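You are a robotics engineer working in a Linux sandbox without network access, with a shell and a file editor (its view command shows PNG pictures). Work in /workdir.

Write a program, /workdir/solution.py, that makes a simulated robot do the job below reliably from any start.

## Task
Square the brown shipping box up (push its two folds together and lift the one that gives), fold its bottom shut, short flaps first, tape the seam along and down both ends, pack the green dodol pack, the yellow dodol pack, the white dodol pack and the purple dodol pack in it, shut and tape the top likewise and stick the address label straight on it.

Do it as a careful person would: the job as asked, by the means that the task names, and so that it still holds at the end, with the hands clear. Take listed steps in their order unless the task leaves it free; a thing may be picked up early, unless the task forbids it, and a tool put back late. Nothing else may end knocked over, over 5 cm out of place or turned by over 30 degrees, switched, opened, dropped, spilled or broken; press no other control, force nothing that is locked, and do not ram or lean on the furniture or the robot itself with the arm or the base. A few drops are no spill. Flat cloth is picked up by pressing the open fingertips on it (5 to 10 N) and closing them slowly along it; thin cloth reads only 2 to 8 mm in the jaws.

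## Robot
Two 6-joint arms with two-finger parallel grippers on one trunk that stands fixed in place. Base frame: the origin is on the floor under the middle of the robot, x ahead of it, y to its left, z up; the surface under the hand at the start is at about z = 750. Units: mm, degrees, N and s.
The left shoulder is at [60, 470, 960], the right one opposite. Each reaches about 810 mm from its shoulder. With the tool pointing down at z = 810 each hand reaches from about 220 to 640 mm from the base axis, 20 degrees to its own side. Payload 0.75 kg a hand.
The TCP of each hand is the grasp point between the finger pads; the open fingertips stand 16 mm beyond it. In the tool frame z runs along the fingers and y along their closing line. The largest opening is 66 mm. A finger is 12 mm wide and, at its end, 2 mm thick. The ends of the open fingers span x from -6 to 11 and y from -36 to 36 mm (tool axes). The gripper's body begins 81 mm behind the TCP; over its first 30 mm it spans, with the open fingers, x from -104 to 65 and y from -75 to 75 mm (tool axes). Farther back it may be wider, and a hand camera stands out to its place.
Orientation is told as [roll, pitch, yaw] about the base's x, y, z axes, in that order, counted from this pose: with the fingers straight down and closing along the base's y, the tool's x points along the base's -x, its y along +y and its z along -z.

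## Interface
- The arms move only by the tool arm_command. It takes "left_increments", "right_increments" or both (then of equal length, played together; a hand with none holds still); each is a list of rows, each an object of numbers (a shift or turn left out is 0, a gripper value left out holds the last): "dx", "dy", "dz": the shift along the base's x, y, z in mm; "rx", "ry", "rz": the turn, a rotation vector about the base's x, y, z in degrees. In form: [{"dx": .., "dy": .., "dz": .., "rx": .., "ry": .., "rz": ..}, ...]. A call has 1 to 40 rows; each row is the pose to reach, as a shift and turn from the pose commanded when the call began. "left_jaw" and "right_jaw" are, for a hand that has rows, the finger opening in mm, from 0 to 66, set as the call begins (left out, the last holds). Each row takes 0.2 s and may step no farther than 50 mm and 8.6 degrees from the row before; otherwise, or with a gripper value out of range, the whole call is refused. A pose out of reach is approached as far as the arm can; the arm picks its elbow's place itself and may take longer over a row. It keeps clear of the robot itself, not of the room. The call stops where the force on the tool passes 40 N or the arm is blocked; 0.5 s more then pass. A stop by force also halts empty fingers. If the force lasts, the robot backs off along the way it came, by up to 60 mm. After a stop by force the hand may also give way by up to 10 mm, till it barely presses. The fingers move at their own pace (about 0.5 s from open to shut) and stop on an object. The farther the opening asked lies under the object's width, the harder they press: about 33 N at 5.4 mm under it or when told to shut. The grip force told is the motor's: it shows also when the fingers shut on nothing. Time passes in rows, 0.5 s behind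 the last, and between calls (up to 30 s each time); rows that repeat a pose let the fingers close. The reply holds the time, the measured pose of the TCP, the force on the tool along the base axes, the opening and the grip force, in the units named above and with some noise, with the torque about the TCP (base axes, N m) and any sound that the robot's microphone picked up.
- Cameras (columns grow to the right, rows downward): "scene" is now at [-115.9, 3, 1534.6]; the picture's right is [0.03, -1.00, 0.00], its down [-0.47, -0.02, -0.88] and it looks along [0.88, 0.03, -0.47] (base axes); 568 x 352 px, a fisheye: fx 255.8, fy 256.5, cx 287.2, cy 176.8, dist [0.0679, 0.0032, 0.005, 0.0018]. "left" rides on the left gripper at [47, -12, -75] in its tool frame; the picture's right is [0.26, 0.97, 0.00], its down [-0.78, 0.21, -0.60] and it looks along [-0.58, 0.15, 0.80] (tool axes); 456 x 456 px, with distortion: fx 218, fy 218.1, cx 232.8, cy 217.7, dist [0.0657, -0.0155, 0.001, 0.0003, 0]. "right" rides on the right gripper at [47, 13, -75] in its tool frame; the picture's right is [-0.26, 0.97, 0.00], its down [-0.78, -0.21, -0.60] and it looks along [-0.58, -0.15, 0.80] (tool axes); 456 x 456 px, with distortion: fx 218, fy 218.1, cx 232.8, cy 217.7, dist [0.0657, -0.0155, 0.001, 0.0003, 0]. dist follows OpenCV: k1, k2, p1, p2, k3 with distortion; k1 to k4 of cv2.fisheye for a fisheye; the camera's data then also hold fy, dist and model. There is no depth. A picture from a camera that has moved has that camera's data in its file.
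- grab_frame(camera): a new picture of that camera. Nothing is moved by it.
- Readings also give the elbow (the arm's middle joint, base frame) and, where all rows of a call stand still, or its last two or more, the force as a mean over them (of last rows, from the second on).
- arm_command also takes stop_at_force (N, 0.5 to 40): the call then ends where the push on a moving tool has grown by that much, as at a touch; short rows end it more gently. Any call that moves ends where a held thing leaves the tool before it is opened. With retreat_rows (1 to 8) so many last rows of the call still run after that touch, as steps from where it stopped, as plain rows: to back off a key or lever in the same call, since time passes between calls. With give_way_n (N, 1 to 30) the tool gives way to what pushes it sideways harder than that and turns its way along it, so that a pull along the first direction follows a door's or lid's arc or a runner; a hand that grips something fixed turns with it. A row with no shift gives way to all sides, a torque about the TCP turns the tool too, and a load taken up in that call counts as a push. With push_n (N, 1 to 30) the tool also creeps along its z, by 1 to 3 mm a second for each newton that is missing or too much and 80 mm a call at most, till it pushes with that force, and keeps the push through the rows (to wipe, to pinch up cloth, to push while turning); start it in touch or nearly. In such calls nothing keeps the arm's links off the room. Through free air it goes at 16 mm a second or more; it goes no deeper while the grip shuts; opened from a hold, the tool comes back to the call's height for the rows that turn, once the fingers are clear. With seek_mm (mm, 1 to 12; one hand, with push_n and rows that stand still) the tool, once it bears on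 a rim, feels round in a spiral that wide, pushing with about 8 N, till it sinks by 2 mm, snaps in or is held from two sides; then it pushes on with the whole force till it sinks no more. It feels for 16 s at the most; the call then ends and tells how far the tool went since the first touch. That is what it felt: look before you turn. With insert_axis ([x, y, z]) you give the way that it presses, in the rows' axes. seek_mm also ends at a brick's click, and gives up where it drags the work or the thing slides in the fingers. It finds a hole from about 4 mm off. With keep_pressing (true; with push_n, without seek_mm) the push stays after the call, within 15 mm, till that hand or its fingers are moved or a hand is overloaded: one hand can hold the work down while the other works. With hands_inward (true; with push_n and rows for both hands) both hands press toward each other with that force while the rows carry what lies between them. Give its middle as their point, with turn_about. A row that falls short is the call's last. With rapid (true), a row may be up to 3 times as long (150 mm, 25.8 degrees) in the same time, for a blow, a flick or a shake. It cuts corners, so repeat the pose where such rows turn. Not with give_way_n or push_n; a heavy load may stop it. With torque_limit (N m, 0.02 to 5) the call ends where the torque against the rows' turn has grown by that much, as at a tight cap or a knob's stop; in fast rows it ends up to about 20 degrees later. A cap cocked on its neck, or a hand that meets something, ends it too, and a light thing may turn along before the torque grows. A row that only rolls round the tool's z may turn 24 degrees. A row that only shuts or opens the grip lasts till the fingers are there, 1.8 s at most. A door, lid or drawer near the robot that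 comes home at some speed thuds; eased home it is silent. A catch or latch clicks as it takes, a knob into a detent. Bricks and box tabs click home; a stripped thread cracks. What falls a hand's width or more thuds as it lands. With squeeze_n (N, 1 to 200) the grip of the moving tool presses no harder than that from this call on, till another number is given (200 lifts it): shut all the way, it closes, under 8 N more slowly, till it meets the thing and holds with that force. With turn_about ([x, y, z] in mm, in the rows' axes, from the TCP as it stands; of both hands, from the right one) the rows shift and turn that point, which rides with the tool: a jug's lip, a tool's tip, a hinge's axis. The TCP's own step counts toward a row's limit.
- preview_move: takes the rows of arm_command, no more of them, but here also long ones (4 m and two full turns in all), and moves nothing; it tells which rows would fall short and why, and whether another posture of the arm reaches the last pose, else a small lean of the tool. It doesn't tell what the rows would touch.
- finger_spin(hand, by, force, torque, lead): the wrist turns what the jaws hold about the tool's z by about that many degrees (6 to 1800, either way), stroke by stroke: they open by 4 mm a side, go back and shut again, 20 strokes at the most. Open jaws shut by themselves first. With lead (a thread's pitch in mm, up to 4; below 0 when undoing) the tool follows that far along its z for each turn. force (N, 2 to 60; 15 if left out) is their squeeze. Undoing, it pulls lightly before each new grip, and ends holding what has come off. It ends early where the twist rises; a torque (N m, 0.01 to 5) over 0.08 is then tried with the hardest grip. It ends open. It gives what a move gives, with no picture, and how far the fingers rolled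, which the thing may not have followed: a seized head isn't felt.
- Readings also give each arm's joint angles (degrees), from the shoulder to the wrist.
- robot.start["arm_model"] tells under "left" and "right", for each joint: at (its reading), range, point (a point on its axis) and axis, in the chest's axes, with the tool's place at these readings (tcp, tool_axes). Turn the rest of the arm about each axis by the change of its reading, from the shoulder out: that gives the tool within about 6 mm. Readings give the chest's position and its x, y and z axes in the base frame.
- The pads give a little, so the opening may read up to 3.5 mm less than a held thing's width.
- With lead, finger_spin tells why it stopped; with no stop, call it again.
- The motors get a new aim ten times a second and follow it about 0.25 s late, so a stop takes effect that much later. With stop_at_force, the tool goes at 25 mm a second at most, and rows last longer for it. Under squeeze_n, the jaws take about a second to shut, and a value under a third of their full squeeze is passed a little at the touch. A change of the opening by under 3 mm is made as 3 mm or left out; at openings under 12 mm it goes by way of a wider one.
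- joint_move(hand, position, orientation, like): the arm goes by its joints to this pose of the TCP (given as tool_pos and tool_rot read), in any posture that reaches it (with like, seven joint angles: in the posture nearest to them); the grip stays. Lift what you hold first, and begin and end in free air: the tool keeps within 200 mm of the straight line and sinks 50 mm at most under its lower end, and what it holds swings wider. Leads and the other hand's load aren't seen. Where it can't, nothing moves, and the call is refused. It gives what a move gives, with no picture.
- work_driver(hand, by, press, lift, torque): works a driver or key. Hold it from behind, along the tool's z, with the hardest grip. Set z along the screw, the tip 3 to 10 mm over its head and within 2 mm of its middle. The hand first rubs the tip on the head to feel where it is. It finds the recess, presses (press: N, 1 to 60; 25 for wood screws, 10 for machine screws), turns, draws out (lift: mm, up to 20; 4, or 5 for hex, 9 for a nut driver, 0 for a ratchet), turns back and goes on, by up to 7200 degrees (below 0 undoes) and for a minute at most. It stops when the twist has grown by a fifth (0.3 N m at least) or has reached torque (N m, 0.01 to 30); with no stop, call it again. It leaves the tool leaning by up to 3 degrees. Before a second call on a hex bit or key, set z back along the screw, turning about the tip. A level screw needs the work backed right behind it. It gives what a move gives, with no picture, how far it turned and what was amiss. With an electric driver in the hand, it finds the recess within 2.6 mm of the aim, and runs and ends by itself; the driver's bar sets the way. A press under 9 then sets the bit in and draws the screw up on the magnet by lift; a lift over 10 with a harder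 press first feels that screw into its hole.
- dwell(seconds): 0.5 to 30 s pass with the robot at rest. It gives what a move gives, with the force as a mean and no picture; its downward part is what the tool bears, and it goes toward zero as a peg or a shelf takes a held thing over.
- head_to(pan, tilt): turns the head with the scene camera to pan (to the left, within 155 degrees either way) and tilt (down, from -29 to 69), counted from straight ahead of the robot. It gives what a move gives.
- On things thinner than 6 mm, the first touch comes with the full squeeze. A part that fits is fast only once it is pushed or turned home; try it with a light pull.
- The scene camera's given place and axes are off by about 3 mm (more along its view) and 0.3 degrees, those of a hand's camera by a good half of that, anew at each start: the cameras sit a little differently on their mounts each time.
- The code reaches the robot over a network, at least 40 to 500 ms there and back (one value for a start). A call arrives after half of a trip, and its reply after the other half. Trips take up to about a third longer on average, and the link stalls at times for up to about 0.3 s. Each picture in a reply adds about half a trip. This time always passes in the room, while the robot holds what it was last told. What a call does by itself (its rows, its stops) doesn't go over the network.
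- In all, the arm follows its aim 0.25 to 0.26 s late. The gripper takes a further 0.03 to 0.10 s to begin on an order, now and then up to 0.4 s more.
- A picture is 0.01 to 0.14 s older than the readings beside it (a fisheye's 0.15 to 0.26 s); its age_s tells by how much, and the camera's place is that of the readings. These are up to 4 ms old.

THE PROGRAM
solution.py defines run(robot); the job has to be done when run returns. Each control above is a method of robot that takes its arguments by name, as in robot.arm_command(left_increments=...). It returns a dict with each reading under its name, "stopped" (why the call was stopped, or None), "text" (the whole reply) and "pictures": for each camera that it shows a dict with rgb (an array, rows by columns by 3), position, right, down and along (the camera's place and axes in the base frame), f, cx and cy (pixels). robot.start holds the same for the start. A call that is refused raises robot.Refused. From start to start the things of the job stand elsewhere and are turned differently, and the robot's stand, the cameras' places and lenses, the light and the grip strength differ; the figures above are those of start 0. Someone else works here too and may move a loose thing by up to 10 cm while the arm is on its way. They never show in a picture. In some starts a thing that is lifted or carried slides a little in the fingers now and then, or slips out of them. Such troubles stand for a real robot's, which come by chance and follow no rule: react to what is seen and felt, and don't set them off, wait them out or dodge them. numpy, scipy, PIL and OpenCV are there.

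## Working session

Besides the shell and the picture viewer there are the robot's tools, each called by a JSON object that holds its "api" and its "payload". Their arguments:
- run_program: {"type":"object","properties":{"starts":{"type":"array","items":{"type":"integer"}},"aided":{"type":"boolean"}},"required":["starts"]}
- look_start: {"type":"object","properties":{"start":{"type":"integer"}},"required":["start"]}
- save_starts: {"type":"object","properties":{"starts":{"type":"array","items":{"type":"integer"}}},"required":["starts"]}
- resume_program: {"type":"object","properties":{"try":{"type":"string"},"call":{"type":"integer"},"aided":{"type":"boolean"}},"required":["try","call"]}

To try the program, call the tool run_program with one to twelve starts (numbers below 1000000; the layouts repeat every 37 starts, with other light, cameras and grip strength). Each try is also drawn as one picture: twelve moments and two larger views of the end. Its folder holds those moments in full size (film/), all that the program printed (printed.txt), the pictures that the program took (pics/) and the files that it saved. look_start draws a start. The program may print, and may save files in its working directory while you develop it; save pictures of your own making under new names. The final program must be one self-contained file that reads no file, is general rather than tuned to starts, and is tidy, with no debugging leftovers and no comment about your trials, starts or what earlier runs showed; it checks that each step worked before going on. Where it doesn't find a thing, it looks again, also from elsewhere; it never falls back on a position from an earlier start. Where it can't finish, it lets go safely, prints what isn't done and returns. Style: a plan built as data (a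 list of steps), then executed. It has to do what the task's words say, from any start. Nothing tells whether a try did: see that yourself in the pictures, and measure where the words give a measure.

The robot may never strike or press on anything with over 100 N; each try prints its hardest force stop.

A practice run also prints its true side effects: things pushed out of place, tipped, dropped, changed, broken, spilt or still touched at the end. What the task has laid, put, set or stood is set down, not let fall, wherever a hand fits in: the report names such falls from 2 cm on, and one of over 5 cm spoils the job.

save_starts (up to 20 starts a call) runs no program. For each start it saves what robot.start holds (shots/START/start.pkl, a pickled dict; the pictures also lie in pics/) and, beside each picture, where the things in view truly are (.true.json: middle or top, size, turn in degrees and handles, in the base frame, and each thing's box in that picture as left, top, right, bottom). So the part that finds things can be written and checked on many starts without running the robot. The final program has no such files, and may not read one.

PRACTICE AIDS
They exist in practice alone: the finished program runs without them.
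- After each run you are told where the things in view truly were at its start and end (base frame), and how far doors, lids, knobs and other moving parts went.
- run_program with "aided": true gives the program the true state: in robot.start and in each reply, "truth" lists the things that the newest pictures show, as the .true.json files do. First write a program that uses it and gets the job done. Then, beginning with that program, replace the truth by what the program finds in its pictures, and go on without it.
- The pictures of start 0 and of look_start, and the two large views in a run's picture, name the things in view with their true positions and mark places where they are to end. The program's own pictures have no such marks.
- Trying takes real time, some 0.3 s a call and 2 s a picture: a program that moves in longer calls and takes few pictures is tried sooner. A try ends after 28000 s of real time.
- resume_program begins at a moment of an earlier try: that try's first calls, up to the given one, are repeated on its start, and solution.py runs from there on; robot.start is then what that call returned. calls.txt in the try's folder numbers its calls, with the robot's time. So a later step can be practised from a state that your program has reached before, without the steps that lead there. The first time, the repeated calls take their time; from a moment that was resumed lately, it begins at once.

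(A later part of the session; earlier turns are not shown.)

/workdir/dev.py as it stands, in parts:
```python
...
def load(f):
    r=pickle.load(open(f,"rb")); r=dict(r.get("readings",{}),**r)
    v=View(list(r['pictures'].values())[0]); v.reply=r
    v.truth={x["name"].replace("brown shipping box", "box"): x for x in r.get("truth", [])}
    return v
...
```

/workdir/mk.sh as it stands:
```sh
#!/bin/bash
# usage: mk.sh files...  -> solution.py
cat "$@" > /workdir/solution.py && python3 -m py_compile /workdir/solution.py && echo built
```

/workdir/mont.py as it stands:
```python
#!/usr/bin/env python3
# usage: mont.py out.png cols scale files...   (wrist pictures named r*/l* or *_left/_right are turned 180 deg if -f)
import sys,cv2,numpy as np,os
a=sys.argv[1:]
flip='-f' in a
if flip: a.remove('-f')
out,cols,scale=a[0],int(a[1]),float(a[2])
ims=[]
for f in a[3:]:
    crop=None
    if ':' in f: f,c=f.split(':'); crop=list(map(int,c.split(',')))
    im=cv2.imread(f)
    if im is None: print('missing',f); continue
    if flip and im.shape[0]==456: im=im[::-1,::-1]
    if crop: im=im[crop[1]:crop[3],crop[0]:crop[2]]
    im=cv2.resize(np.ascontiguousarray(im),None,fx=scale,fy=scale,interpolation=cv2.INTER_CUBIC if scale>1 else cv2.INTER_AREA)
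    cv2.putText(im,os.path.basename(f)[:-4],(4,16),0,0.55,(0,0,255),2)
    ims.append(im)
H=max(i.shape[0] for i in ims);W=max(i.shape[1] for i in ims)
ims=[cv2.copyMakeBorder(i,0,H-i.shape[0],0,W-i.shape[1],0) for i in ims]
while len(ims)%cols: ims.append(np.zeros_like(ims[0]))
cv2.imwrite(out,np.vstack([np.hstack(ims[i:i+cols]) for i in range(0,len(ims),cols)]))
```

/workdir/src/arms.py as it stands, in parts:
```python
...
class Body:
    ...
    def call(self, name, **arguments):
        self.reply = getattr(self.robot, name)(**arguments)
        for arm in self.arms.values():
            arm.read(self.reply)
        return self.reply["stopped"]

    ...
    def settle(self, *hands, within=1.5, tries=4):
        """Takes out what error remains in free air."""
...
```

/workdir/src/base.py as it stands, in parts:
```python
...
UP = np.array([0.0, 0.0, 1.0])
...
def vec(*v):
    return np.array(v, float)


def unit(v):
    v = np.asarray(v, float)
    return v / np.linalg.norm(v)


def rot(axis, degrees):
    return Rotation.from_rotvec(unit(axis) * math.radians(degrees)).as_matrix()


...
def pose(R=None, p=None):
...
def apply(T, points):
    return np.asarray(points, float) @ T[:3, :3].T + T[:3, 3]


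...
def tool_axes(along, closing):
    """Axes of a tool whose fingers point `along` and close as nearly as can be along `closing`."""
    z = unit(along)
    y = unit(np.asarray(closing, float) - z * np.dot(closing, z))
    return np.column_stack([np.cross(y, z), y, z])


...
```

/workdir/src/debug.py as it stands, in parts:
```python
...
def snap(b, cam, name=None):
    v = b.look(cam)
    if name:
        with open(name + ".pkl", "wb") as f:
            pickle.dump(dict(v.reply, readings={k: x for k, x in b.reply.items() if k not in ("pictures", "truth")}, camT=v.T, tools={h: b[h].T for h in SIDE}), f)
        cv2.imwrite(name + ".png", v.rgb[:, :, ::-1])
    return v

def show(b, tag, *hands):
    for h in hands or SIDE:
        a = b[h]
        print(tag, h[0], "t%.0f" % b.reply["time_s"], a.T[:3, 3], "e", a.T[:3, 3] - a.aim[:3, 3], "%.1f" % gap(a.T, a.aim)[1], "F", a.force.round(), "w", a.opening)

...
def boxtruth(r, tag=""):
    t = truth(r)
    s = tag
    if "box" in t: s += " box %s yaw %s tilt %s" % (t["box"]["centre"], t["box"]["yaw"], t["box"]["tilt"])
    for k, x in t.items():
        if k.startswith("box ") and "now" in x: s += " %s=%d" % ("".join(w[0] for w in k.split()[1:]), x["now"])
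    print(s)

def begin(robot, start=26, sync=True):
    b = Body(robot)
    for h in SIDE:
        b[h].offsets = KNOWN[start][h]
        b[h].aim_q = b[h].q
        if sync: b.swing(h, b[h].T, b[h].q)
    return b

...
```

View /workdir/v/a.png

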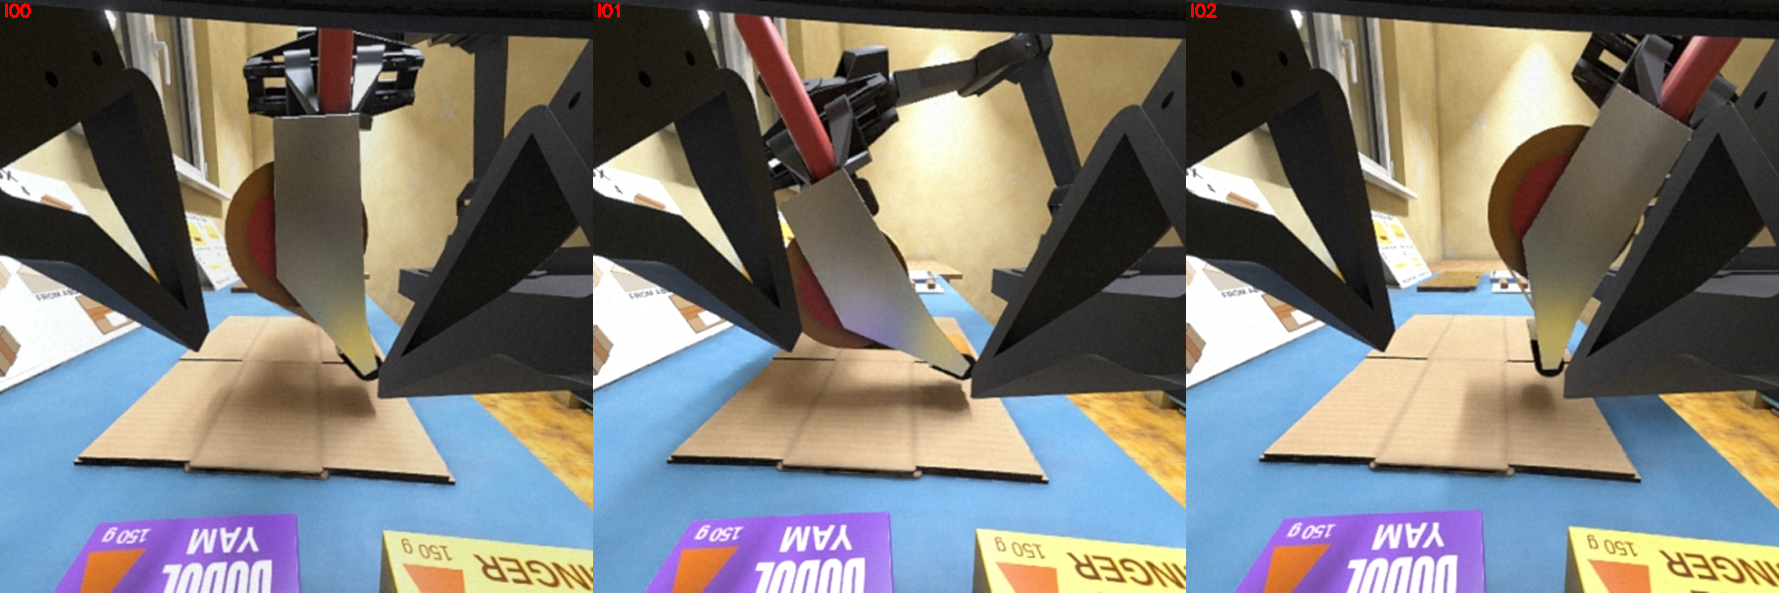

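```bash
cd /workdir
cat > exp/layouts.py <<'EOF'
import json,glob,numpy as np,cv2,math
def things(s):
    d={}
    for f in glob.glob(f'/workdir/shots/{s}/pics/*.true.json'):
        t=json.load(open(f))
        for x in (t if isinstance(t,list) else t['things']): d[x['name']]=x
    return d
if __name__=="__main__":
  ims=[]
  for s in range(37):
    d=things(s); im=np.full((220,380,3),255,np.uint8)
    def P(x,y): return (int(190-(y+100)/3),int(220-(x-150)/3))
    def rect(c,sz,yaw,col):
        a=math.radians(yaw);u=np.array([math.cos(a),math.sin(a)]);v=np.array([-u[1],u[0]])
        cv2.polylines(im,[np.array([P(*(np.array(c[:2])+i*u*sz[0]/2+j*v*sz[1]/2)) for i,j in((-1,-1),(1,-1),(1,1),(-1,1))])],True,col,1)
    for sy in (470,-470):
        cv2.circle(im,P(60,sy),596//3,(200,200,200),1);cv2.circle(im,P(60,sy),739//3,(220,220,160),1)
    line=f'{s:2d}'
    for n,x in d.items():
        if 'pack' in n: rect(x['centre'],x['size'],x['yaw'],(0,150,0))
        if 'feeder' in n or 'label' in n: rect(x['centre'],x['size'],x['yaw'],(0,0,0))
        if 'gun' in n: rect(x['centre'],(306,125),x['yaw'],(0,0,255))
    x=d['brown shipping box'];a=math.radians(x['yaw']);c=np.array(x['centre'][:2])+80*np.array([math.cos(a),math.sin(a)])
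    rect(c,(380,258),x['yaw'],(0,100,180))
    pk=np.array([v['centre'][:2] for n,v in d.items() if 'pack' in n])
    print(s,'box',c.round(),x['yaw'],'packs x',pk[:,0].min(),pk[:,0].max(),'y',pk[:,1].min(),pk[:,1].max(),len(pk),'label',d.get('address label',{}).get('centre'),'gun',d.get('red tape gun',{}).get('centre'),d.get('red tape gun',{}).get('yaw'))
    cv2.putText(im,str(s),(2,14),0,0.5,(0,0,0),1); cv2.line(im,P(300,470),P(300,-700),(230,230,230)); cv2.line(im,P(150,0),P(800,0),(230,230,230)); cv2.rectangle(im,(0,0),(379,219),(0,0,0))
    ims.append(im)
  while len(ims)%5: ims.append(ims[0]*0)
  cv2.imwrite('/workdir/v/a.png',np.vstack([np.hstack(ims[i:i+5]) for i in range(0,len(ims),5)]))
EOF
python3 exp/layouts.py
```

```text
0 box [ 421. -262.] -73.0 packs x 355.0 519.0 y 51.0 162.0 4 label [643.0, 88.0, 825.0] gun None None
1 box [ 434. -175.] -102.0 packs x 357.0 478.0 y 116.0 235.0 4 label [629.0, 223.0, 825.0] gun None None
2 box [ 440. -278.] -90.0 packs x 297.0 474.0 y -30.0 119.0 4 label [563.0, 57.0, 825.0] gun None None
3 box [ 490. -177.] -90.0 packs x 380.0 506.0 y 98.0 193.0 4 label [613.0, 158.0, 825.0] gun None None
4 box [ 490. -177.] -90.0 packs x 345.0 504.0 y 98.0 219.0 4 label [613.0, 158.0, 825.0] gun None None
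5 box [ 440. -178.] -90.0 packs x 301.0 479.0 y 53.0 192.0 4 label [563.0, 157.0, 825.0] gun None NoneTraceback (most recent call last):
  File "/workdir/exp/layouts.py", line 23, in <module>
    x=d['brown shipping box'];a=math.radians(x['yaw']);c=np.array(x['centre'][:2])+80*np.array([math.cos(a),math.sin(a)])
      ~^^^^^^^^^^^^^^^^^^^^^^
KeyError: 'brown shipping box'
```

View /workdir/v/a.png

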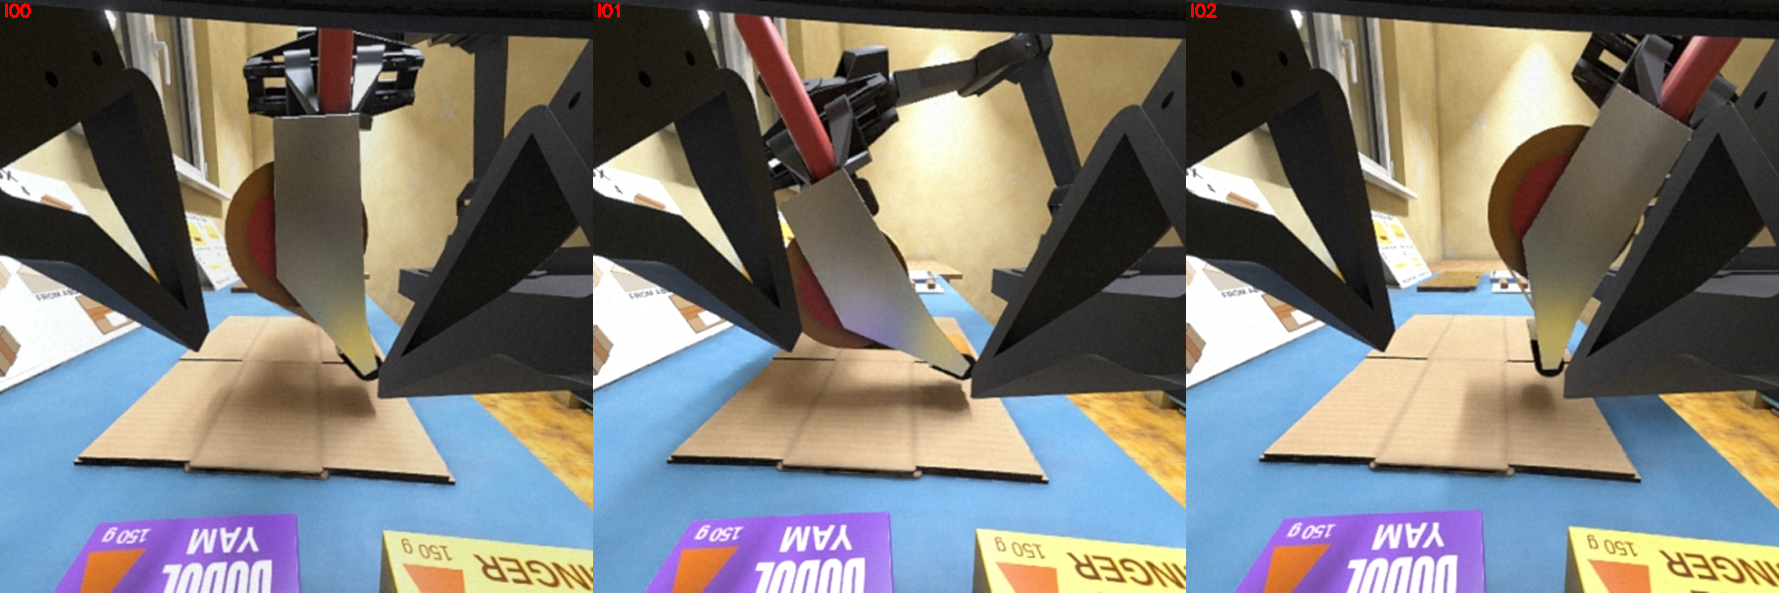

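```bash
cd /workdir && sed -i "s|x=d\['brown shipping box'\];a=math.radians(x\['yaw'\]);c=np.array(x\['centre'\]\[:2\])+80\*np.array(\[math.cos(a),math.sin(a)\])|x=d['brown shipping box inside'];a=math.radians(x['yaw']);c=np.array(x['top'][:2])+80*np.array([math.cos(a),math.sin(a)])+42*np.array([-math.sin(a),math.cos(a)])|" exp/layouts.py && python3 exp/layouts.py | cut -c1-130
```

```text
0 box [ 422. -262.] -73.0 packs x 355.0 519.0 y 51.0 162.0 4 label [643.0, 88.0, 825.0] gun None None
1 box [ 434. -176.] -102.0 packs x 357.0 478.0 y 116.0 235.0 4 label [629.0, 223.0, 825.0] gun None None
2 box [ 440. -278.] -90.0 packs x 297.0 474.0 y -30.0 119.0 4 label [563.0, 57.0, 825.0] gun None None
3 box [ 490. -177.] -90.0 packs x 380.0 506.0 y 98.0 193.0 4 label [613.0, 158.0, 825.0] gun None None
4 box [ 490. -177.] -90.0 packs x 345.0 504.0 y 98.0 219.0 4 label [613.0, 158.0, 825.0] gun None None
5 box [ 440. -178.] -90.0 packs x 301.0 479.0 y 53.0 192.0 4 label [563.0, 157.0, 825.0] gun None None
6 box [ 456. -292.] -121.0 packs x 367.0 526.0 y 13.0 156.0 4 label [641.0, 118.0, 825.0] gun [530.0, -559.0, 779.0] -2.0
7 box [ 430. -160.] -77.0 packs x 367.0 562.0 y 120.0 252.0 4 label [663.0, 189.0, 825.0] gun None None
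8 box [ 504. -153.] -67.0 packs x 409.0 540.0 y 128.0 267.0 4 label [643.0, 184.0, 825.0] gun None None
9 box [ 444. -295.] -93.0 packs x 345.0 498.0 y 13.0 144.0 4 label [600.0, 83.0, 825.0] gun None None
10 box [ 499. -247.] -107.0 packs x 367.0 525.0 y 23.0 133.0 4 label [669.0, 103.0, 825.0] gun None None
11 box [ 490. -277.] -90.0 packs x 328.0 498.0 y -37.0 111.0 4 label [613.0, 58.0, 825.0] gun None None
12 box [ 440. -206.] -98.0 packs x 293.0 584.0 y 51.0 187.0 4 label [573.0, 181.0, 825.0] gun None None
13 box [ 478. -185.] -58.0 packs x 305.0 434.0 y 74.0 205.0 4 label [549.0, 139.0, 825.0] gun None None
14 box [ 494. -243.] -112.0 packs x 388.0 524.0 y 14.0 151.0 4 label [657.0, 94.0, 825.0] gun None None
15 box [ 496. -171.] -82.0 packs x 312.0 480.0 y 88.0 198.0 4 label [616.0, 117.0, 825.0] gun None None
16 box [ 483. -157.] -95.0 packs x 331.0 515.0 y 26.0 188.0 4 label [636.0, 154.0, 825.0] gun None None
17 box [ 440. -128.] -90.0 packs x 316.0 474.0 y 147.0 262.0 4 label [563.0, 207.0, 825.0] gun None None
18 box [ 490. -226.] -114.0 packs x 380.0 498.0 y 48.0 142.0 4 label [613.0, 107.0, 825.0] gun None None
19 box [ 473. -186.] -72.0 packs x 356.0 579.0 y 93.0 193.0 4 label [669.0, 146.0, 825.0] gun None None
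20 box [439. -89.] -85.0 packs x 311.0 472.0 y 173.0 299.0 4 label [576.0, 194.0, 825.0] gun None None
21 box [448. -50.] -81.0 packs x 302.0 447.0 y 165.0 300.0 4 label [587.0, 253.0, 825.0] gun None None
22 box [ 383. -105.] -87.0 packs x 331.0 487.0 y 138.0 249.0 4 label [577.0, 103.0, 825.0] gun None None
23 box [ 471. -350.] -113.0 packs x 351.0 537.0 y -77.0 68.0 4 label [629.0, -71.0, 825.0] gun None None
24 box [ 491. -243.] -118.0 packs x 360.0 501.0 y 10.0 146.0 4 label [662.0, 115.0, 825.0] gun None None
25 box [ 397. -258.] -81.0 packs x 383.0 510.0 y 23.0 133.0 4 label [639.0, 90.0, 825.0] gun None None
26 box [ 440. -177.] -90.0 packs x 330.0 467.0 y 98.0 207.0 4 label [563.0, 158.0, 825.0] gun None None
27 box [ 501. -185.] -97.0 packs x 311.0 522.0 y 19.0 179.0 4 label [616.0, 136.0, 825.0] gun None None
28 box [ 517. -208.] -91.0 packs x 353.0 524.0 y 90.0 210.0 4 label [676.0, 116.0, 825.0] gun None None
29 box [ 490. -128.] -90.0 packs x 352.0 565.0 y 101.0 242.0 4 label [613.0, 207.0, 825.0] gun None None
30 box [ 450. -219.] -65.0 packs x 291.0 495.0 y 61.0 175.0 4 label [622.0, 124.0, 825.0] gun None None
31 box [ 508. -259.] -109.0 packs x 347.0 483.0 y 30.0 147.0 4 label [639.0, 77.0, 825.0] gun None None
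32 box [452. -87.] -87.0 packs x 312.0 458.0 y 148.0 264.0 4 label [563.0, 208.0, 825.0] gun None None
33 box [ 448. -190.] -111.0 packs x 273.0 458.0 y 23.0 206.0 4 label [599.0, 127.0, 825.0] gun None None
34 box [ 446. -222.] -76.0 packs x 325.0 499.0 y 76.0 188.0 4 label [619.0, 115.0, 825.0] gun None None
35 box [ 453. -133.] -81.0 packs x 352.0 552.0 y 136.0 252.0 4 label [632.0, 127.0, 825.0] gun None None
36 box [ 483. -318.] -105.0 packs x 309.0 475.0 y -30.0 97.0 4 label [569.0, -19.0, 825.0] gun [519.0, -615.0, 779.0] 11.0
```

View /workdir/v/a.png

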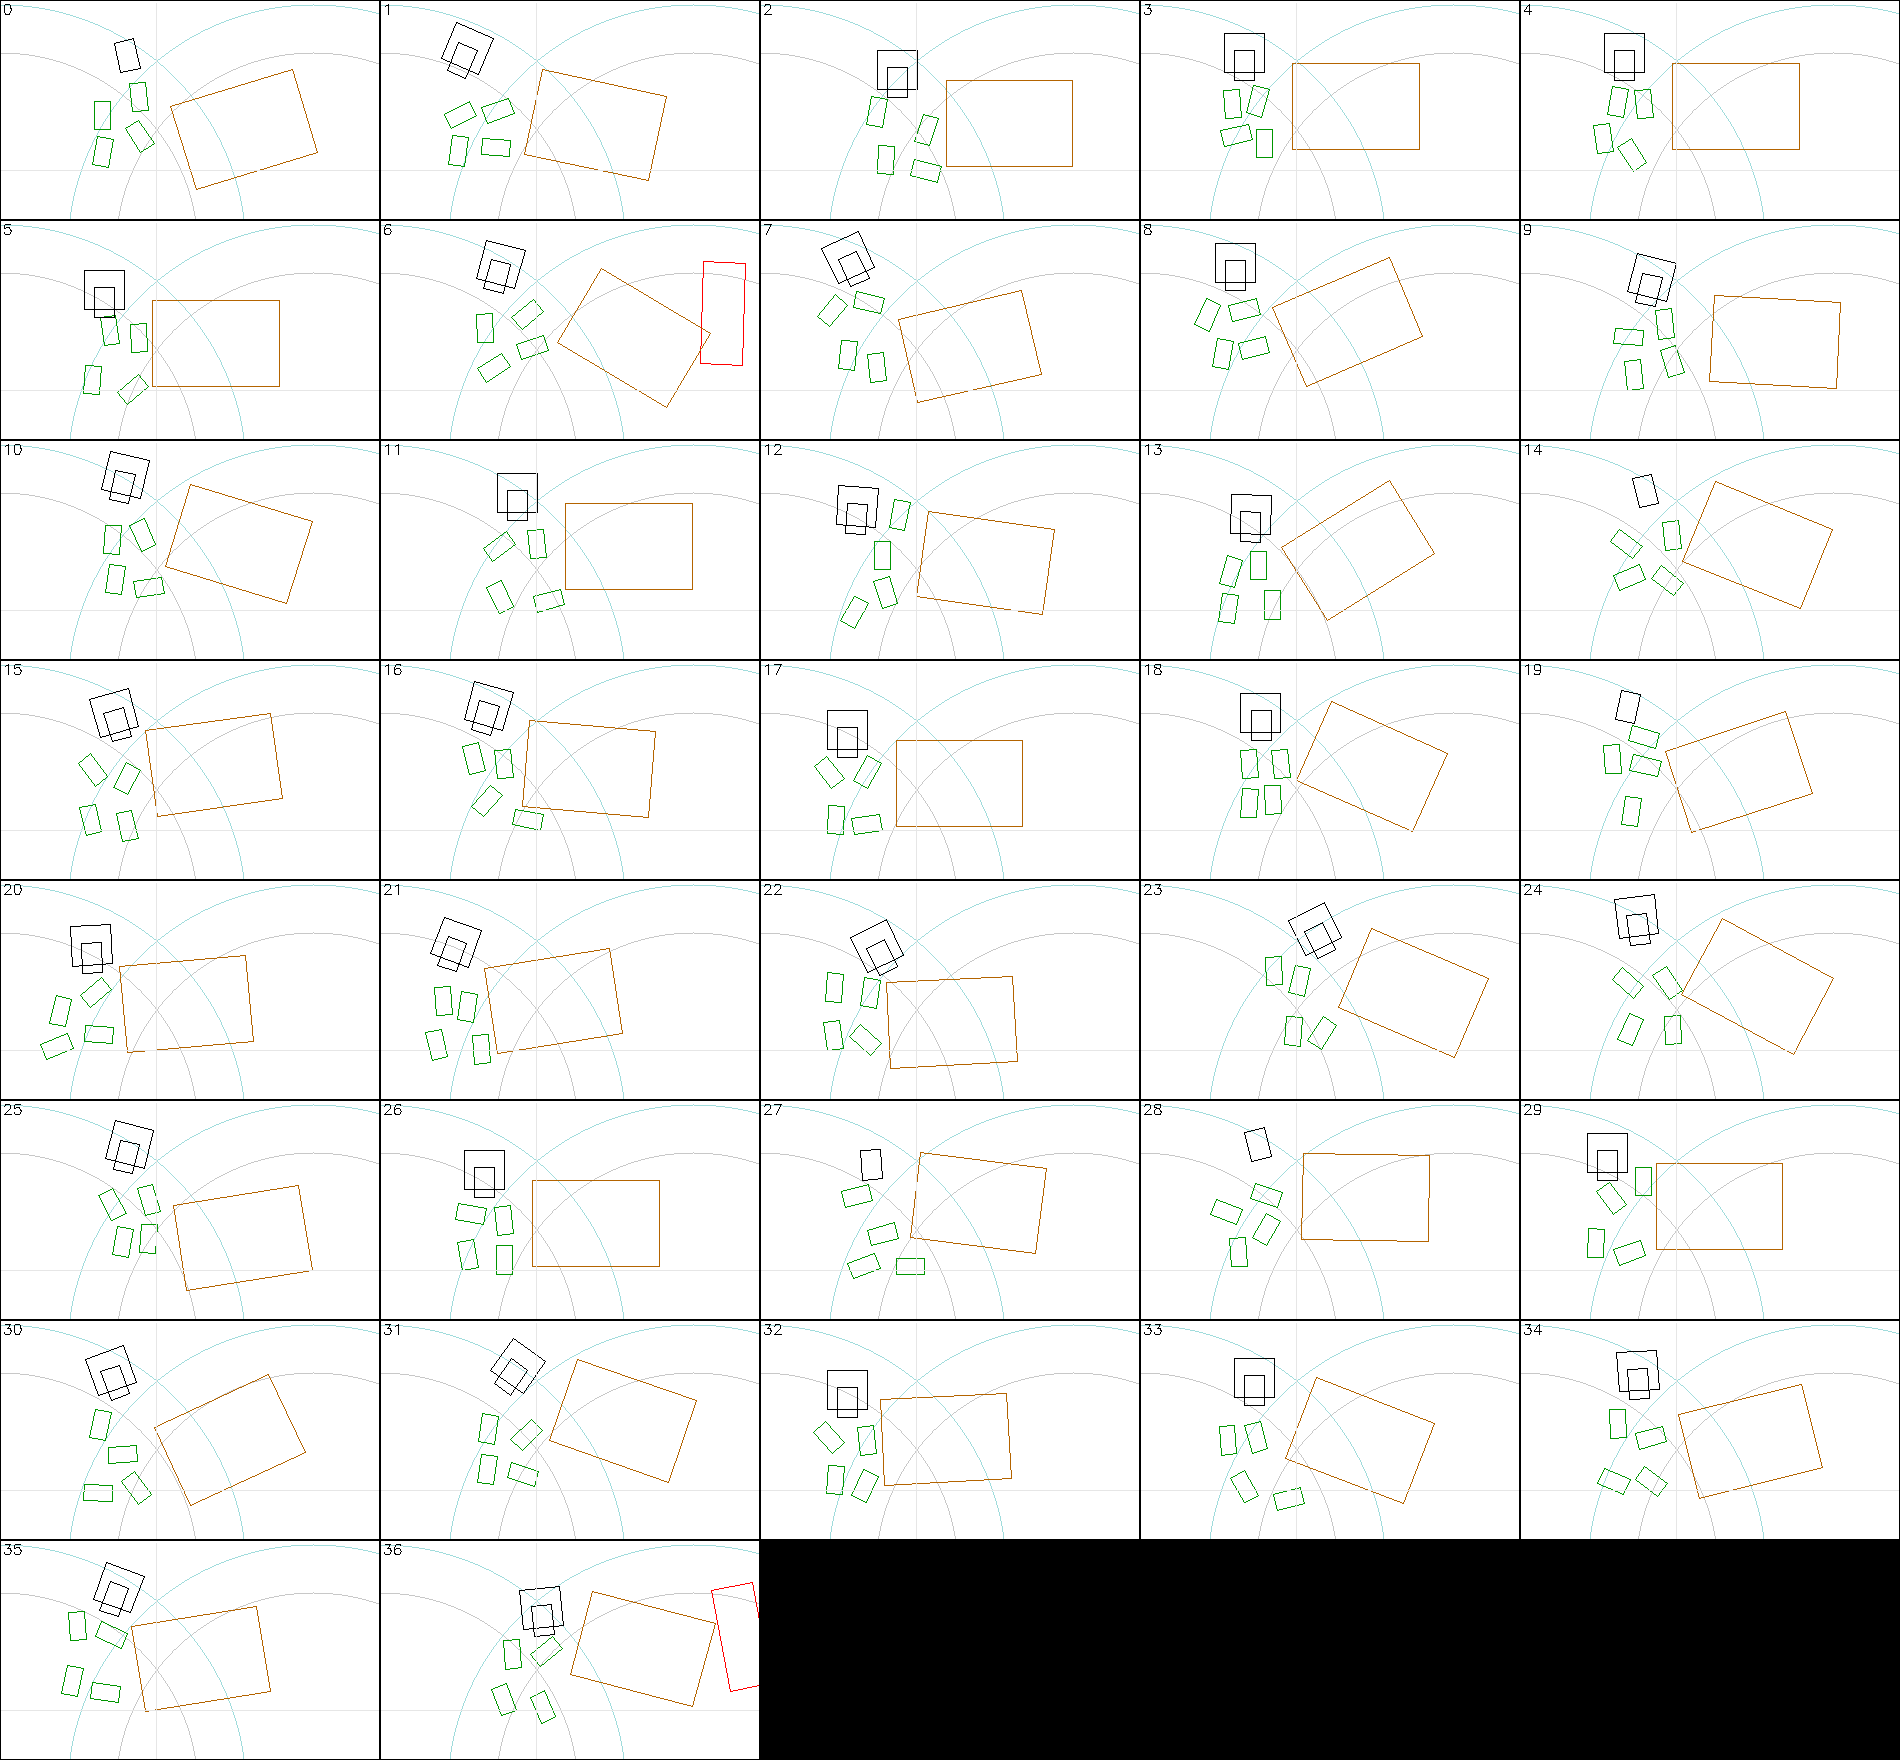

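```bash
cd /workdir && cat exp/e4.py && cut -c1-200 runs/008_start26/printed.txt
```

```text
def run(robot):
    b = begin(robot)
    b.call("head_to", pan=-12, tilt=52)
    x0, yA, yB, yC = 440, 13, -207, -367
    L = lambda y, z: down((x0, y, z), -90, 35)
    Rr = lambda y, z, t=35: down((x0, y, z), 90, t)
    tipoff = lambda T: shifted(T, -16 * T[:3, 2])
    b.go({"left": [tipoff(L(yA + 20, 850))], "right": [tipoff(Rr(yC - 22, 850))]}); show(b, "a")
    b.go({"left": [tipoff(L(yA + 20, 780))], "right": [tipoff(Rr(yC - 22, 780))]}); show(b, "b")
    b.settle("left", "right"); show(b, "b2")
    snap(b, "left", "l0"); snap(b, "right", "r0")
    b.go({"left": [tipoff(L(yA + 18, 756))], "right": [tipoff(Rr(yC - 20, 756))]}, step=10); show(b, "c")
    b.settle("left", "right"); show(b, "c2")
    snap(b, "left", "l1"); snap(b, "right", "r1")
    b.go({"left": [tipoff(L(yA + 4, 756))], "right": [tipoff(Rr(yC + 2, 756))]}, step=5); show(b, "d")
    boxtruth(snap(b, "scene", "s0").reply)
    snap(b, "left", "l2"); snap(b, "right", "r2")
    a0 = 2
    for k, a1 in enumerate((8, 16, 30, 60, 90, 100)):
        path = [tipoff(Rr(yB - 150 * math.cos(math.radians(a)), 751 + 150 * math.sin(math.radians(a)), 35 + a * 0.3)) for a in np.linspace(a0, a1, 5)[1:]]
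        b.go({"right": path}, step=10); show(b, "e%d" % a1)
        boxtruth(snap(b, "scene", "s%d" % (k + 1)).reply)
        a0 = a1
    snap(b, "left", "l3"); snap(b, "right", "r3")
    b.go({"right": [shifted(b["right"].aim, (0, -120, 0))]}, step=10)
    boxtruth(snap(b, "scene", "s7").reply)
    b.call("dwell", seconds=10)
    boxtruth(snap(b, "scene", "s8").reply)
a l t7 [441.3  42.1 865.5] e [ 1.3 -0.1  2.4] 0.5 F [-11.   8.   1.] w 66.0
a r t7 [ 439.9 -397.8  863.9] e [-0.1  0.4  0.8] 0.2 F [-9.  1.  1.] w 66.0
b l t9 [441.8  43.9 793.6] e [1.8 1.8 0.5] 0.3 F [ 4. -2.  2.] w 66.0
b r t9 [ 440.3 -398.8  794.4] e [ 0.3 -0.6  1.2] 0.4 F [ 4. -1.  5.] w 65.7
b2 l t13 [441.1  42.7 792.2] e [ 1.1  0.6 -0.9] 0.2 F [ 8. -7. -3.] w 66.0
b2 r t13 [ 440.3 -397.8  793.6] e [0.3 0.4 0.4] 0.6 F [1. 1. 6.] w 66.0
c l t16 [442.7  40.8 772.7] e [2.7 0.6 3.6] 0.3 F [-8.  8.  4.] w 66.0
c r t16 [ 442.8 -394.3  779.7] e [ 2.8  1.9 10.6] 2.5 F [-10.   0.  21.] w 65.1
stopped: stopped in row 1 (right hand): the force on the tool passed its limit at 40 N (the readings are from after the stop); the commanded pose is now the measured one
c2 l t21 [439.3  38.6 768.5] e [-0.2  0.3 -0.2] 0.2 F [ 3. -2. -2.] w 66.0
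c2 r t21 [ 448.2 -394.7  779.1] e [1.  0.3 0.1] 0.4 F [-7.  1. 21.] w 65.4
d l t24 [438.6  26.9 769.2] e [-1.4  0.8  0.1] 0.4 F [-12.  10.   5.] w 66.0
d r t24 [ 446.8 -372.4  772.8] e [6.8 1.8 3.7] 1.7 F [ 4.  2. 21.] w 66.0
 lw=2 rw=2 rtf=0 lbf=0 bw=178 ltf=0 rbf=0 btf=0 fbf=0 bbf=0
e8 l t27 [439.5  27.1 769.4] e [-0.5  1.   0.3] 0.3 F [-8. 10.  6.] w 66.0
e8 r t27 [ 436.5 -372.2  772.5] e [ -3.5  -7.  -12. ] 3.1 F [ 8. -5. -3.] w 66.0
 lw=2 rw=2 lbf=0 bw=178 rbf=0 ltf=0 rtf=0 fbf=0 bbf=0 ftf=0
e16 l t29 [440.   27.5 769.4] e [-0.   1.4  0.3] 0.2 F [-7. 10.  6.] w 66.0
e16 r t29 [ 431.4 -371.4  784.2] e [ -8.6 -10.  -20.4] 4.1 F [ 5. -6. -7.] w 66.0
 lw=2 rw=2 rbf=0 lbf=0 bw=178 ltf=0 rtf=0 bbf=0 fbf=0 ftf=0
e30 l t32 [443.1  30.9 769.3] e [3.1 4.7 0.2] 0.2 F [-5. 12. 11.] w 66.0
e30 r t32 [ 434.  -364.6  816.2] e [ -6.  -16.6 -21.3] 4.1 F [  1. -13.  -4.] w 66.0
 lw=19 rw=19 lbf=0 ltf=0 rbf=0 bw=160 rtf=0 bbf=0 fbf=0 ftf=0
e60 l t35 [444.   32.9 768.7] e [ 4.   6.7 -0.4] 0.5 F [-5. 16. 10.] w 66.0
e60 r t35 [ 447.1 -308.3  891.7] e [  7.1 -13.5   1.1] 4.2 F [ -9. -16.  16.] w 66.0
 box [443.0, -89.0, 752.0] yaw -91.0 tilt 0 lw=54 rw=54 lbf=0 ltf=0 rtf=0 bw=125 rbf=0 fbf=0 btf=0
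stopped: stopped in row 8 (right hand): the force on the tool passed its limit at 40 N (the readings are from after the stop); the commanded pose is now the measured one
e90 l t39 [441.4  30.4 768.8] e [ 1.4  4.3 -0.3] 0.8 F [-1. -2.  0.] w 66.0
e90 r t39 [ 446.5 -250.   891.1] e [ -0.4  -2.1 -13.2] 3.6 F [-1. -0.  4.] w 66.0
 rw=39 lw=39 rtf=0 bw=140 rbf=0 lbf=0 ltf=0 btf=0 bbf=0 fbf=0
e100 l t42 [444.6  33.2 768.9] e [ 4.6  7.  -0.2] 0.8 F [ 1. -1. -1.] w 66.0
e100 r t42 [ 439.9 -199.3  880.4] e [ -0.1  -3.8 -25.1] 4.8 F [-9. -4.  4.] w 66.0
 rw=33 lw=33 bw=147 rbf=0 rtf=0 lbf=0 ltf=0 bbf=0 btf=0 fbf=0
 box [442.0, -89.0, 769.0] yaw -93.0 tilt 9 rw=33 lw=33 rtf=0 bw=147 rbf=0 lbf=0 ltf=0 btf=0 bbf=0
 box [442.0, -89.0, 770.0] yaw -92.0 tilt 9 rw=33 lw=33 rtf=0 bw=147 lbf=0 rbf=0 ltf=0 btf=0 bbf=0
```

```bash
cd /workdir && cat >> src/debug.py <<'EOF'

def touching(R, point, at):
    """pose with axes R whose tool-frame point `at` lies on `point`"""
    return pose(R, np.asarray(point, float) - R @ np.asarray(at, float))

def lean(az, t):
    """unit vector leaning t from straight down toward azimuth az"""
    a, t = math.radians(az), math.radians(t)
    return vec(math.cos(a) * math.sin(t), math.sin(a) * math.sin(t), -math.cos(t))
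EOF
cat > exp/e8.py <<'EOF'

def run(robot):
    b = begin(robot)
    b.call("head_to", pan=-12, tilt=52)
    x0, yB = 440, -207
    PL, PR = vec(3, -3, 12), vec(12, 0, 12)
    def hands(theta, alpha, pre, shift=0, lift=0):
        k = min(theta / 70, 1)
        a, be = math.radians(alpha), math.radians(theta - alpha)
        out = 3 * k - pre
        A = vec(x0, yB - shift + 220 * math.cos(a), 754.5 + 220 * math.sin(a))
        C = vec(x0, yB - shift - 160 * math.cos(be), 756 + 160 * math.sin(be))
        d = unit(A - C)
        RL = tool_axes(lean(-90, 30 + 15 * k), (0, 1, 0))
        RR = tool_axes(lean(90, 10 - 13 * k), (1, 0, 0))
        if RR[1, 0] < 0: RR = RR @ rot(UP, 180)
        return touching(RL, A + d * out + UP * lift, PL), touching(RR, C - d * out + UP * lift, PR)
    def go(states, **kw):
        p = [hands(*s) for s in states]
        return b.go({"left": [x[0] for x in p], "right": [x[1] for x in p]}, **kw)
    def rep(tag):
        A, C = apply(b["left"].T, PL), apply(b["right"].T, PR)
        d = np.linalg.norm(A - C)
        print(tag, "A", A, "C", C, "theta %.0f" % math.degrees(math.acos(np.clip(((d - 5) ** 2 - 220 ** 2 - 160 ** 2) / 2 / 220 / 160, -1, 1))), b["left"].force, b["right"].force)
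        boxtruth(snap(b, "scene", "s_" + tag).reply)
    go([(2, 0, -12, 0, 120), (2, 0, -12, 0, 15)], jaws={"left": 0, "right": 66})
    b.settle("left", "right")
    go([(2, 0, -12, 0, 0)], step=6); show(b, "down")
    go([(2, 0, 7, 0, 0)], step=5); rep("in")
    last = 2
    for th in (12, 30, 60, 90, 112):
        go([(t, 0.22 * t, 7, max(0, t - 12) * 0.9) for t in np.linspace(last, th, 5)[1:]], step=12); rep("t%d" % th)
        last = th
    snap(b, "left", "l0"); snap(b, "right", "r0")
    go([(100, 12, 4, 90), (92, 4, 0, 90)], step=8); rep("relax")
    go([(92, 2, -25, 90), (92, 2, -40, 90, 60)], step=8); rep("off")
    b.call("dwell", seconds=20); rep("wait")
EOF
./mk.sh src/base.py src/cam.py src/arms.py src/debug.py exp/e8.py
```

```text
built
```

{"api": "run_program", "payload": {"starts": [26], "aided": true}}

```text
start 26: the program ran to its end; ended at 59 s after 29 calls; force stops 0; side effects: none; picture: runs/013_start26/film.png
truly, at the start (base frame, mm): brown shipping box middle [440.0, -97.0, 752.0], turned -90.0 degrees; green dodol pack middle [346.0, 207.0, 768.0], turned -170.0 degrees; brown shipping box inside top [398.0, -97.0, 833.0], turned -90.0 degrees; yellow dodol pack middle [330.0, 98.0, 768.0], turned 0.0 degrees; white dodol pack middle [467.0, 196.0, 768.0], turned -100.0 degrees; purple dodol pack middle [448.0, 98.0, 768.0], turned 6.0 degrees; address label middle [563.0, 158.0, 825.0], turned -90.0 degrees; brown shipping box left bottom flap middle [355.0, -67.0, 758.0], turned to 0.0 degrees (shut 90.0, open 0.0); brown shipping box front bottom flap middle [351.0, -97.0, 752.0], turned to 0.0 degrees (shut 90.0, open 0.0); brown shipping box left wall middle [440.0, -67.0, 758.0], turned to 2.0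 degrees (shut 90.0, open 0.0); brown shipping box back bottom flap middle [351.0, -257.0, 761.0], turned to 0.0 degrees (shut 90.0, open 0.0); brown shipping box back wall middle [440.0, -257.0, 761.0], turned to 178.0 degrees (shut 90.0, open 0.0); brown shipping box left top flap middle [525.0, -67.0, 758.0], turned to 0.0 degrees (shut 90.0, open 0.0); brown shipping box front top flap middle [529.0, -97.0, 752.0], turned to 0.0 degrees (shut 90.0, open 0.0); brown shipping box back top flap middle [529.0, -257.0, 761.0], turned to 0.0 degrees (shut 90.0, open 0.0); label feeder middle [601.0, 158.0, 787.0], turned -90.0 degrees
truly, at the end (base frame, mm): brown shipping box middle [438.0, -186.0, 752.0], turned -90.0 degrees; green dodol pack middle [346.0, 207.0, 768.0], turned -170.0 degrees; brown shipping box inside top [396.0, -186.0, 833.0], turned -90.0 degrees; yellow dodol pack middle [330.0, 98.0, 768.0], turned 0.0 degrees; white dodol pack middle [467.0, 196.0, 768.0], turned -100.0 degrees; purple dodol pack middle [449.0, 106.0, 768.0], turned 2.0 degrees; brown shipping box left wall middle [438.0, -121.0, 820.0], turned to 54.4 degrees (shut 90.0, open 0.0); brown shipping box left top flap middle [523.0, -121.0, 820.0], turned to 0.0 degrees (shut 90.0, open 0.0); brown shipping box left bottom flap middle [353.0, -121.0, 820.0], turned to 0.0 degrees (shut 90.0, open 0.0); brown shipping box back wall middle [439.0, -279.0, 886.0], turned to 125.6 degrees (shut 90.0, open 0.0); brown shipping box back top flap middle [528.0, -279.0, 886.0], turned to 0.0 degrees (shut 90.0, open 0.0); brown shipping box back bottom flap middle [350.0, -279.0, 886.0], turned to 0.0 degrees (shut 90.0, open 0.0); brown shipping box front bottom flap middle [350.0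, -186.0, 752.0], turned to 0.2 degrees (shut 90.0, open 0.0); brown shipping box right top flap middle [524.0, -344.0, 818.0], turned to -0.0 degrees (shut 90.0, open 0.0); brown shipping box right bottom flap middle [354.0, -344.0, 818.0], turned to -0.0 degrees (shut 90.0, open 0.0); label feeder middle [601.0, 158.0, 787.0], turned -90.0 degrees
truly, parts that move: brown shipping box left bottom flap turns from 90 (shut) to 0 (open) degrees: 0 at the start, 0 to 0 on the way, 0 at the end; brown shipping box front bottom flap turns from 90 (shut) to 0 (open) degrees: 0 at the start, 0 to 0.2 on the way, 0.2 at the end; brown shipping box left wall turns from 90 (shut) to 0 (open) degrees: 2 at the start, 2 to 115.2 on the way, 54.4 at the end; brown shipping box back bottom flap turns from 90 (shut) to 0 (open) degrees: 0 at the start, 0 to 0 on the way, 0 at the end; brown shipping box back wall turns from 90 (shut) to 0 (open) degrees: 178 at the start, 64.8 to 178 on the way, 125.6 at the end; brown shipping box left top flap turns from 90 (shut) to 0 (open) degrees: 0 at the start, 0 to 0 on the way, 0 at the end; brown shipping box front top flap turns from 90 (shut) to 0 (open) degrees: 0 at the start, 0 to 0.2 on the way, 0.2 at the end; brown shipping box back top flap turns from 90 (shut) to 0 (open) degrees: 0 at the start, 0 to 0 on the way, 0 at the end
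down l t14 [443.2  31.1 766.8] e [ 0.2 -2.6  3.7] 1.0 F [-4.  3.  5.] w 0.0
down r t14 [ 440.1 -392.7  772.9] e [0.1 0.1 1.3] 0.4 F [0. 0. 4.] w 66.0
in A [443.1   9.1 758.3] C [ 442.  -366.5  762.7] theta 26 [-13.1  18.4   7. ] [-10.4  -9.4   3.6]
 box [442.0, -100.0, 752.0] yaw -90.0 tilt 0 lw=2 bw=178 ltf=0 lbf=0 ftf=0 fbf=0 btf=0 bbf=0
t12 A [441.3  11.5 763.7] C [ 443.4 -363.3  786.1] theta 26 [10.9 -4.4 -6.6] [-2.8 -6.1 -7.4]
 box [442.0, -97.0, 763.0] yaw -90.0 tilt 3 lw=2 ltf=0 bw=178 lbf=0 ftf=0 fbf=0 btf=0 bbf=0
t30 A [446.9  -2.9 778.9] C [ 443.4 -375.   823.2] theta 27 [-3.  10.9 -6.2] [ -1.3 -10.3  -6.8]
 box [446.0, -111.0, 785.0] yaw -91.0 tilt 6 lw=2 bw=178 ltf=0 lbf=0 ftf=0 fbf=0 btf=0 bbf=0
t60 A [448.8 -34.2 809.8] C [ 444.1 -365.4  877.5] theta 58 [-7.9 11.1  0.6] [-2.9 -3.7 -5.1]
 box [443.0, -148.0, 780.0] yaw -90.0 tilt 14 lw=63 ltf=0 lbf=0 bw=116 rbf=0 btf=0 bbf=0 ftf=0 fbf=0
t90 A [439.3 -73.2 832.7] C [ 441.5 -330.   910. ] theta 94 [-13.5  14.    1.6] [-1.4 -2.7 -6.4]
 box [439.0, -178.0, 791.0] yaw -91.0 tilt 20 lw=92 rw=92 ltf=0 lbf=0 bw=87 rbf=0 btf=0 bbf=0 ftf=0 fbf=0
t112 A [ 440.9 -100.   850. ] C [ 441.5 -301.8  918.1] theta 116 [-14.1  16.5   0.7] [-10.4  -6.4  -1.2]
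 box [440.0, -201.0, 799.0] yaw -91.0 tilt 26 lw=115 rw=115 ltf=0 lbf=0 bw=65 rbf=0 btf=0 bbf=0 ftf=0 fbf=0
relax A [438.7 -74.9 770.8] C [ 441.5 -304.8  919.4] theta 91 [ 3.  -2.6  2.8] [ 2.   0.2 -5.1]
 box [438.0, -188.0, 759.0] yaw -90.0 tilt 3 lw=89 rw=89 ltf=0 lbf=0 bw=90 rtf=0 rbf=0 btf=0 bbf=0 fbf=0
off A [439.6 -43.  801.6] C [ 440.5 -332.1 1005.9] theta 47 [ 10.8 -10.9  -6.9] [-2.2 -0.3 -6.8]
 box [438.0, -186.0, 752.0] yaw -90.0 tilt 0 lw=54 ltf=0 lbf=0 bw=125 btf=0 bbf=0 fbf=0 rw=54 rtf=0 rbf=0
wait A [439.4 -42.1 805.7] C [ 441.4 -332.7 1012.2] theta 45 [ 3.4 -3.3 -3.4] [ 3.   1.  -0.4]
 box [438.0, -186.0, 752.0] yaw -90.0 tilt 0 lw=54 ltf=0 lbf=0 bw=125 btf=0 bbf=0 fbf=0 rw=54 rtf=0 rbf=0
```

```bash
cd /workdir && R=runs/013_start26; cat $R/calls.txt | tr '\n' ';'; python3 mont.py v/a.png 3 2 $R/s_t30.png:180,60,470,260 $R/s_t60.png:180,60,470,260 $R/s_t90.png:180,60,470,260 $R/s_t112.png:180,60,470,260 $R/s_relax.png:180,60,470,260 $R/s_wait.png:180,60,470,260
```

```text
1 0.9 s joint_move;2 2.1 s joint_move;3 3.7 s head_to;4 7.8 s arm_command;5 8.9 s arm_command;6 10.1 s arm_command;7 11.4 s arm_command;8 12.4 s arm_command;9 13.9 s arm_command;10 15.5 s arm_command;11 16.0 s grab_frame;12 17.9 s arm_command;13 18.3 s grab_frame;14 20.1 s arm_command;15 20.5 s grab_frame;16 23.2 s arm_command;17 23.5 s grab_frame;18 25.6 s arm_command;19 25.9 s grab_frame;20 27.8 s arm_command;21 28.1 s grab_frame;22 28.7 s grab_frame;23 29.2 s grab_frame;24 32.7 s arm_command;25 33.0 s grab_frame;26 36.7 s arm_command;27 37.0 s grab_frame;28 58.0 s dwell;29 58.4 s grab_frame;
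```

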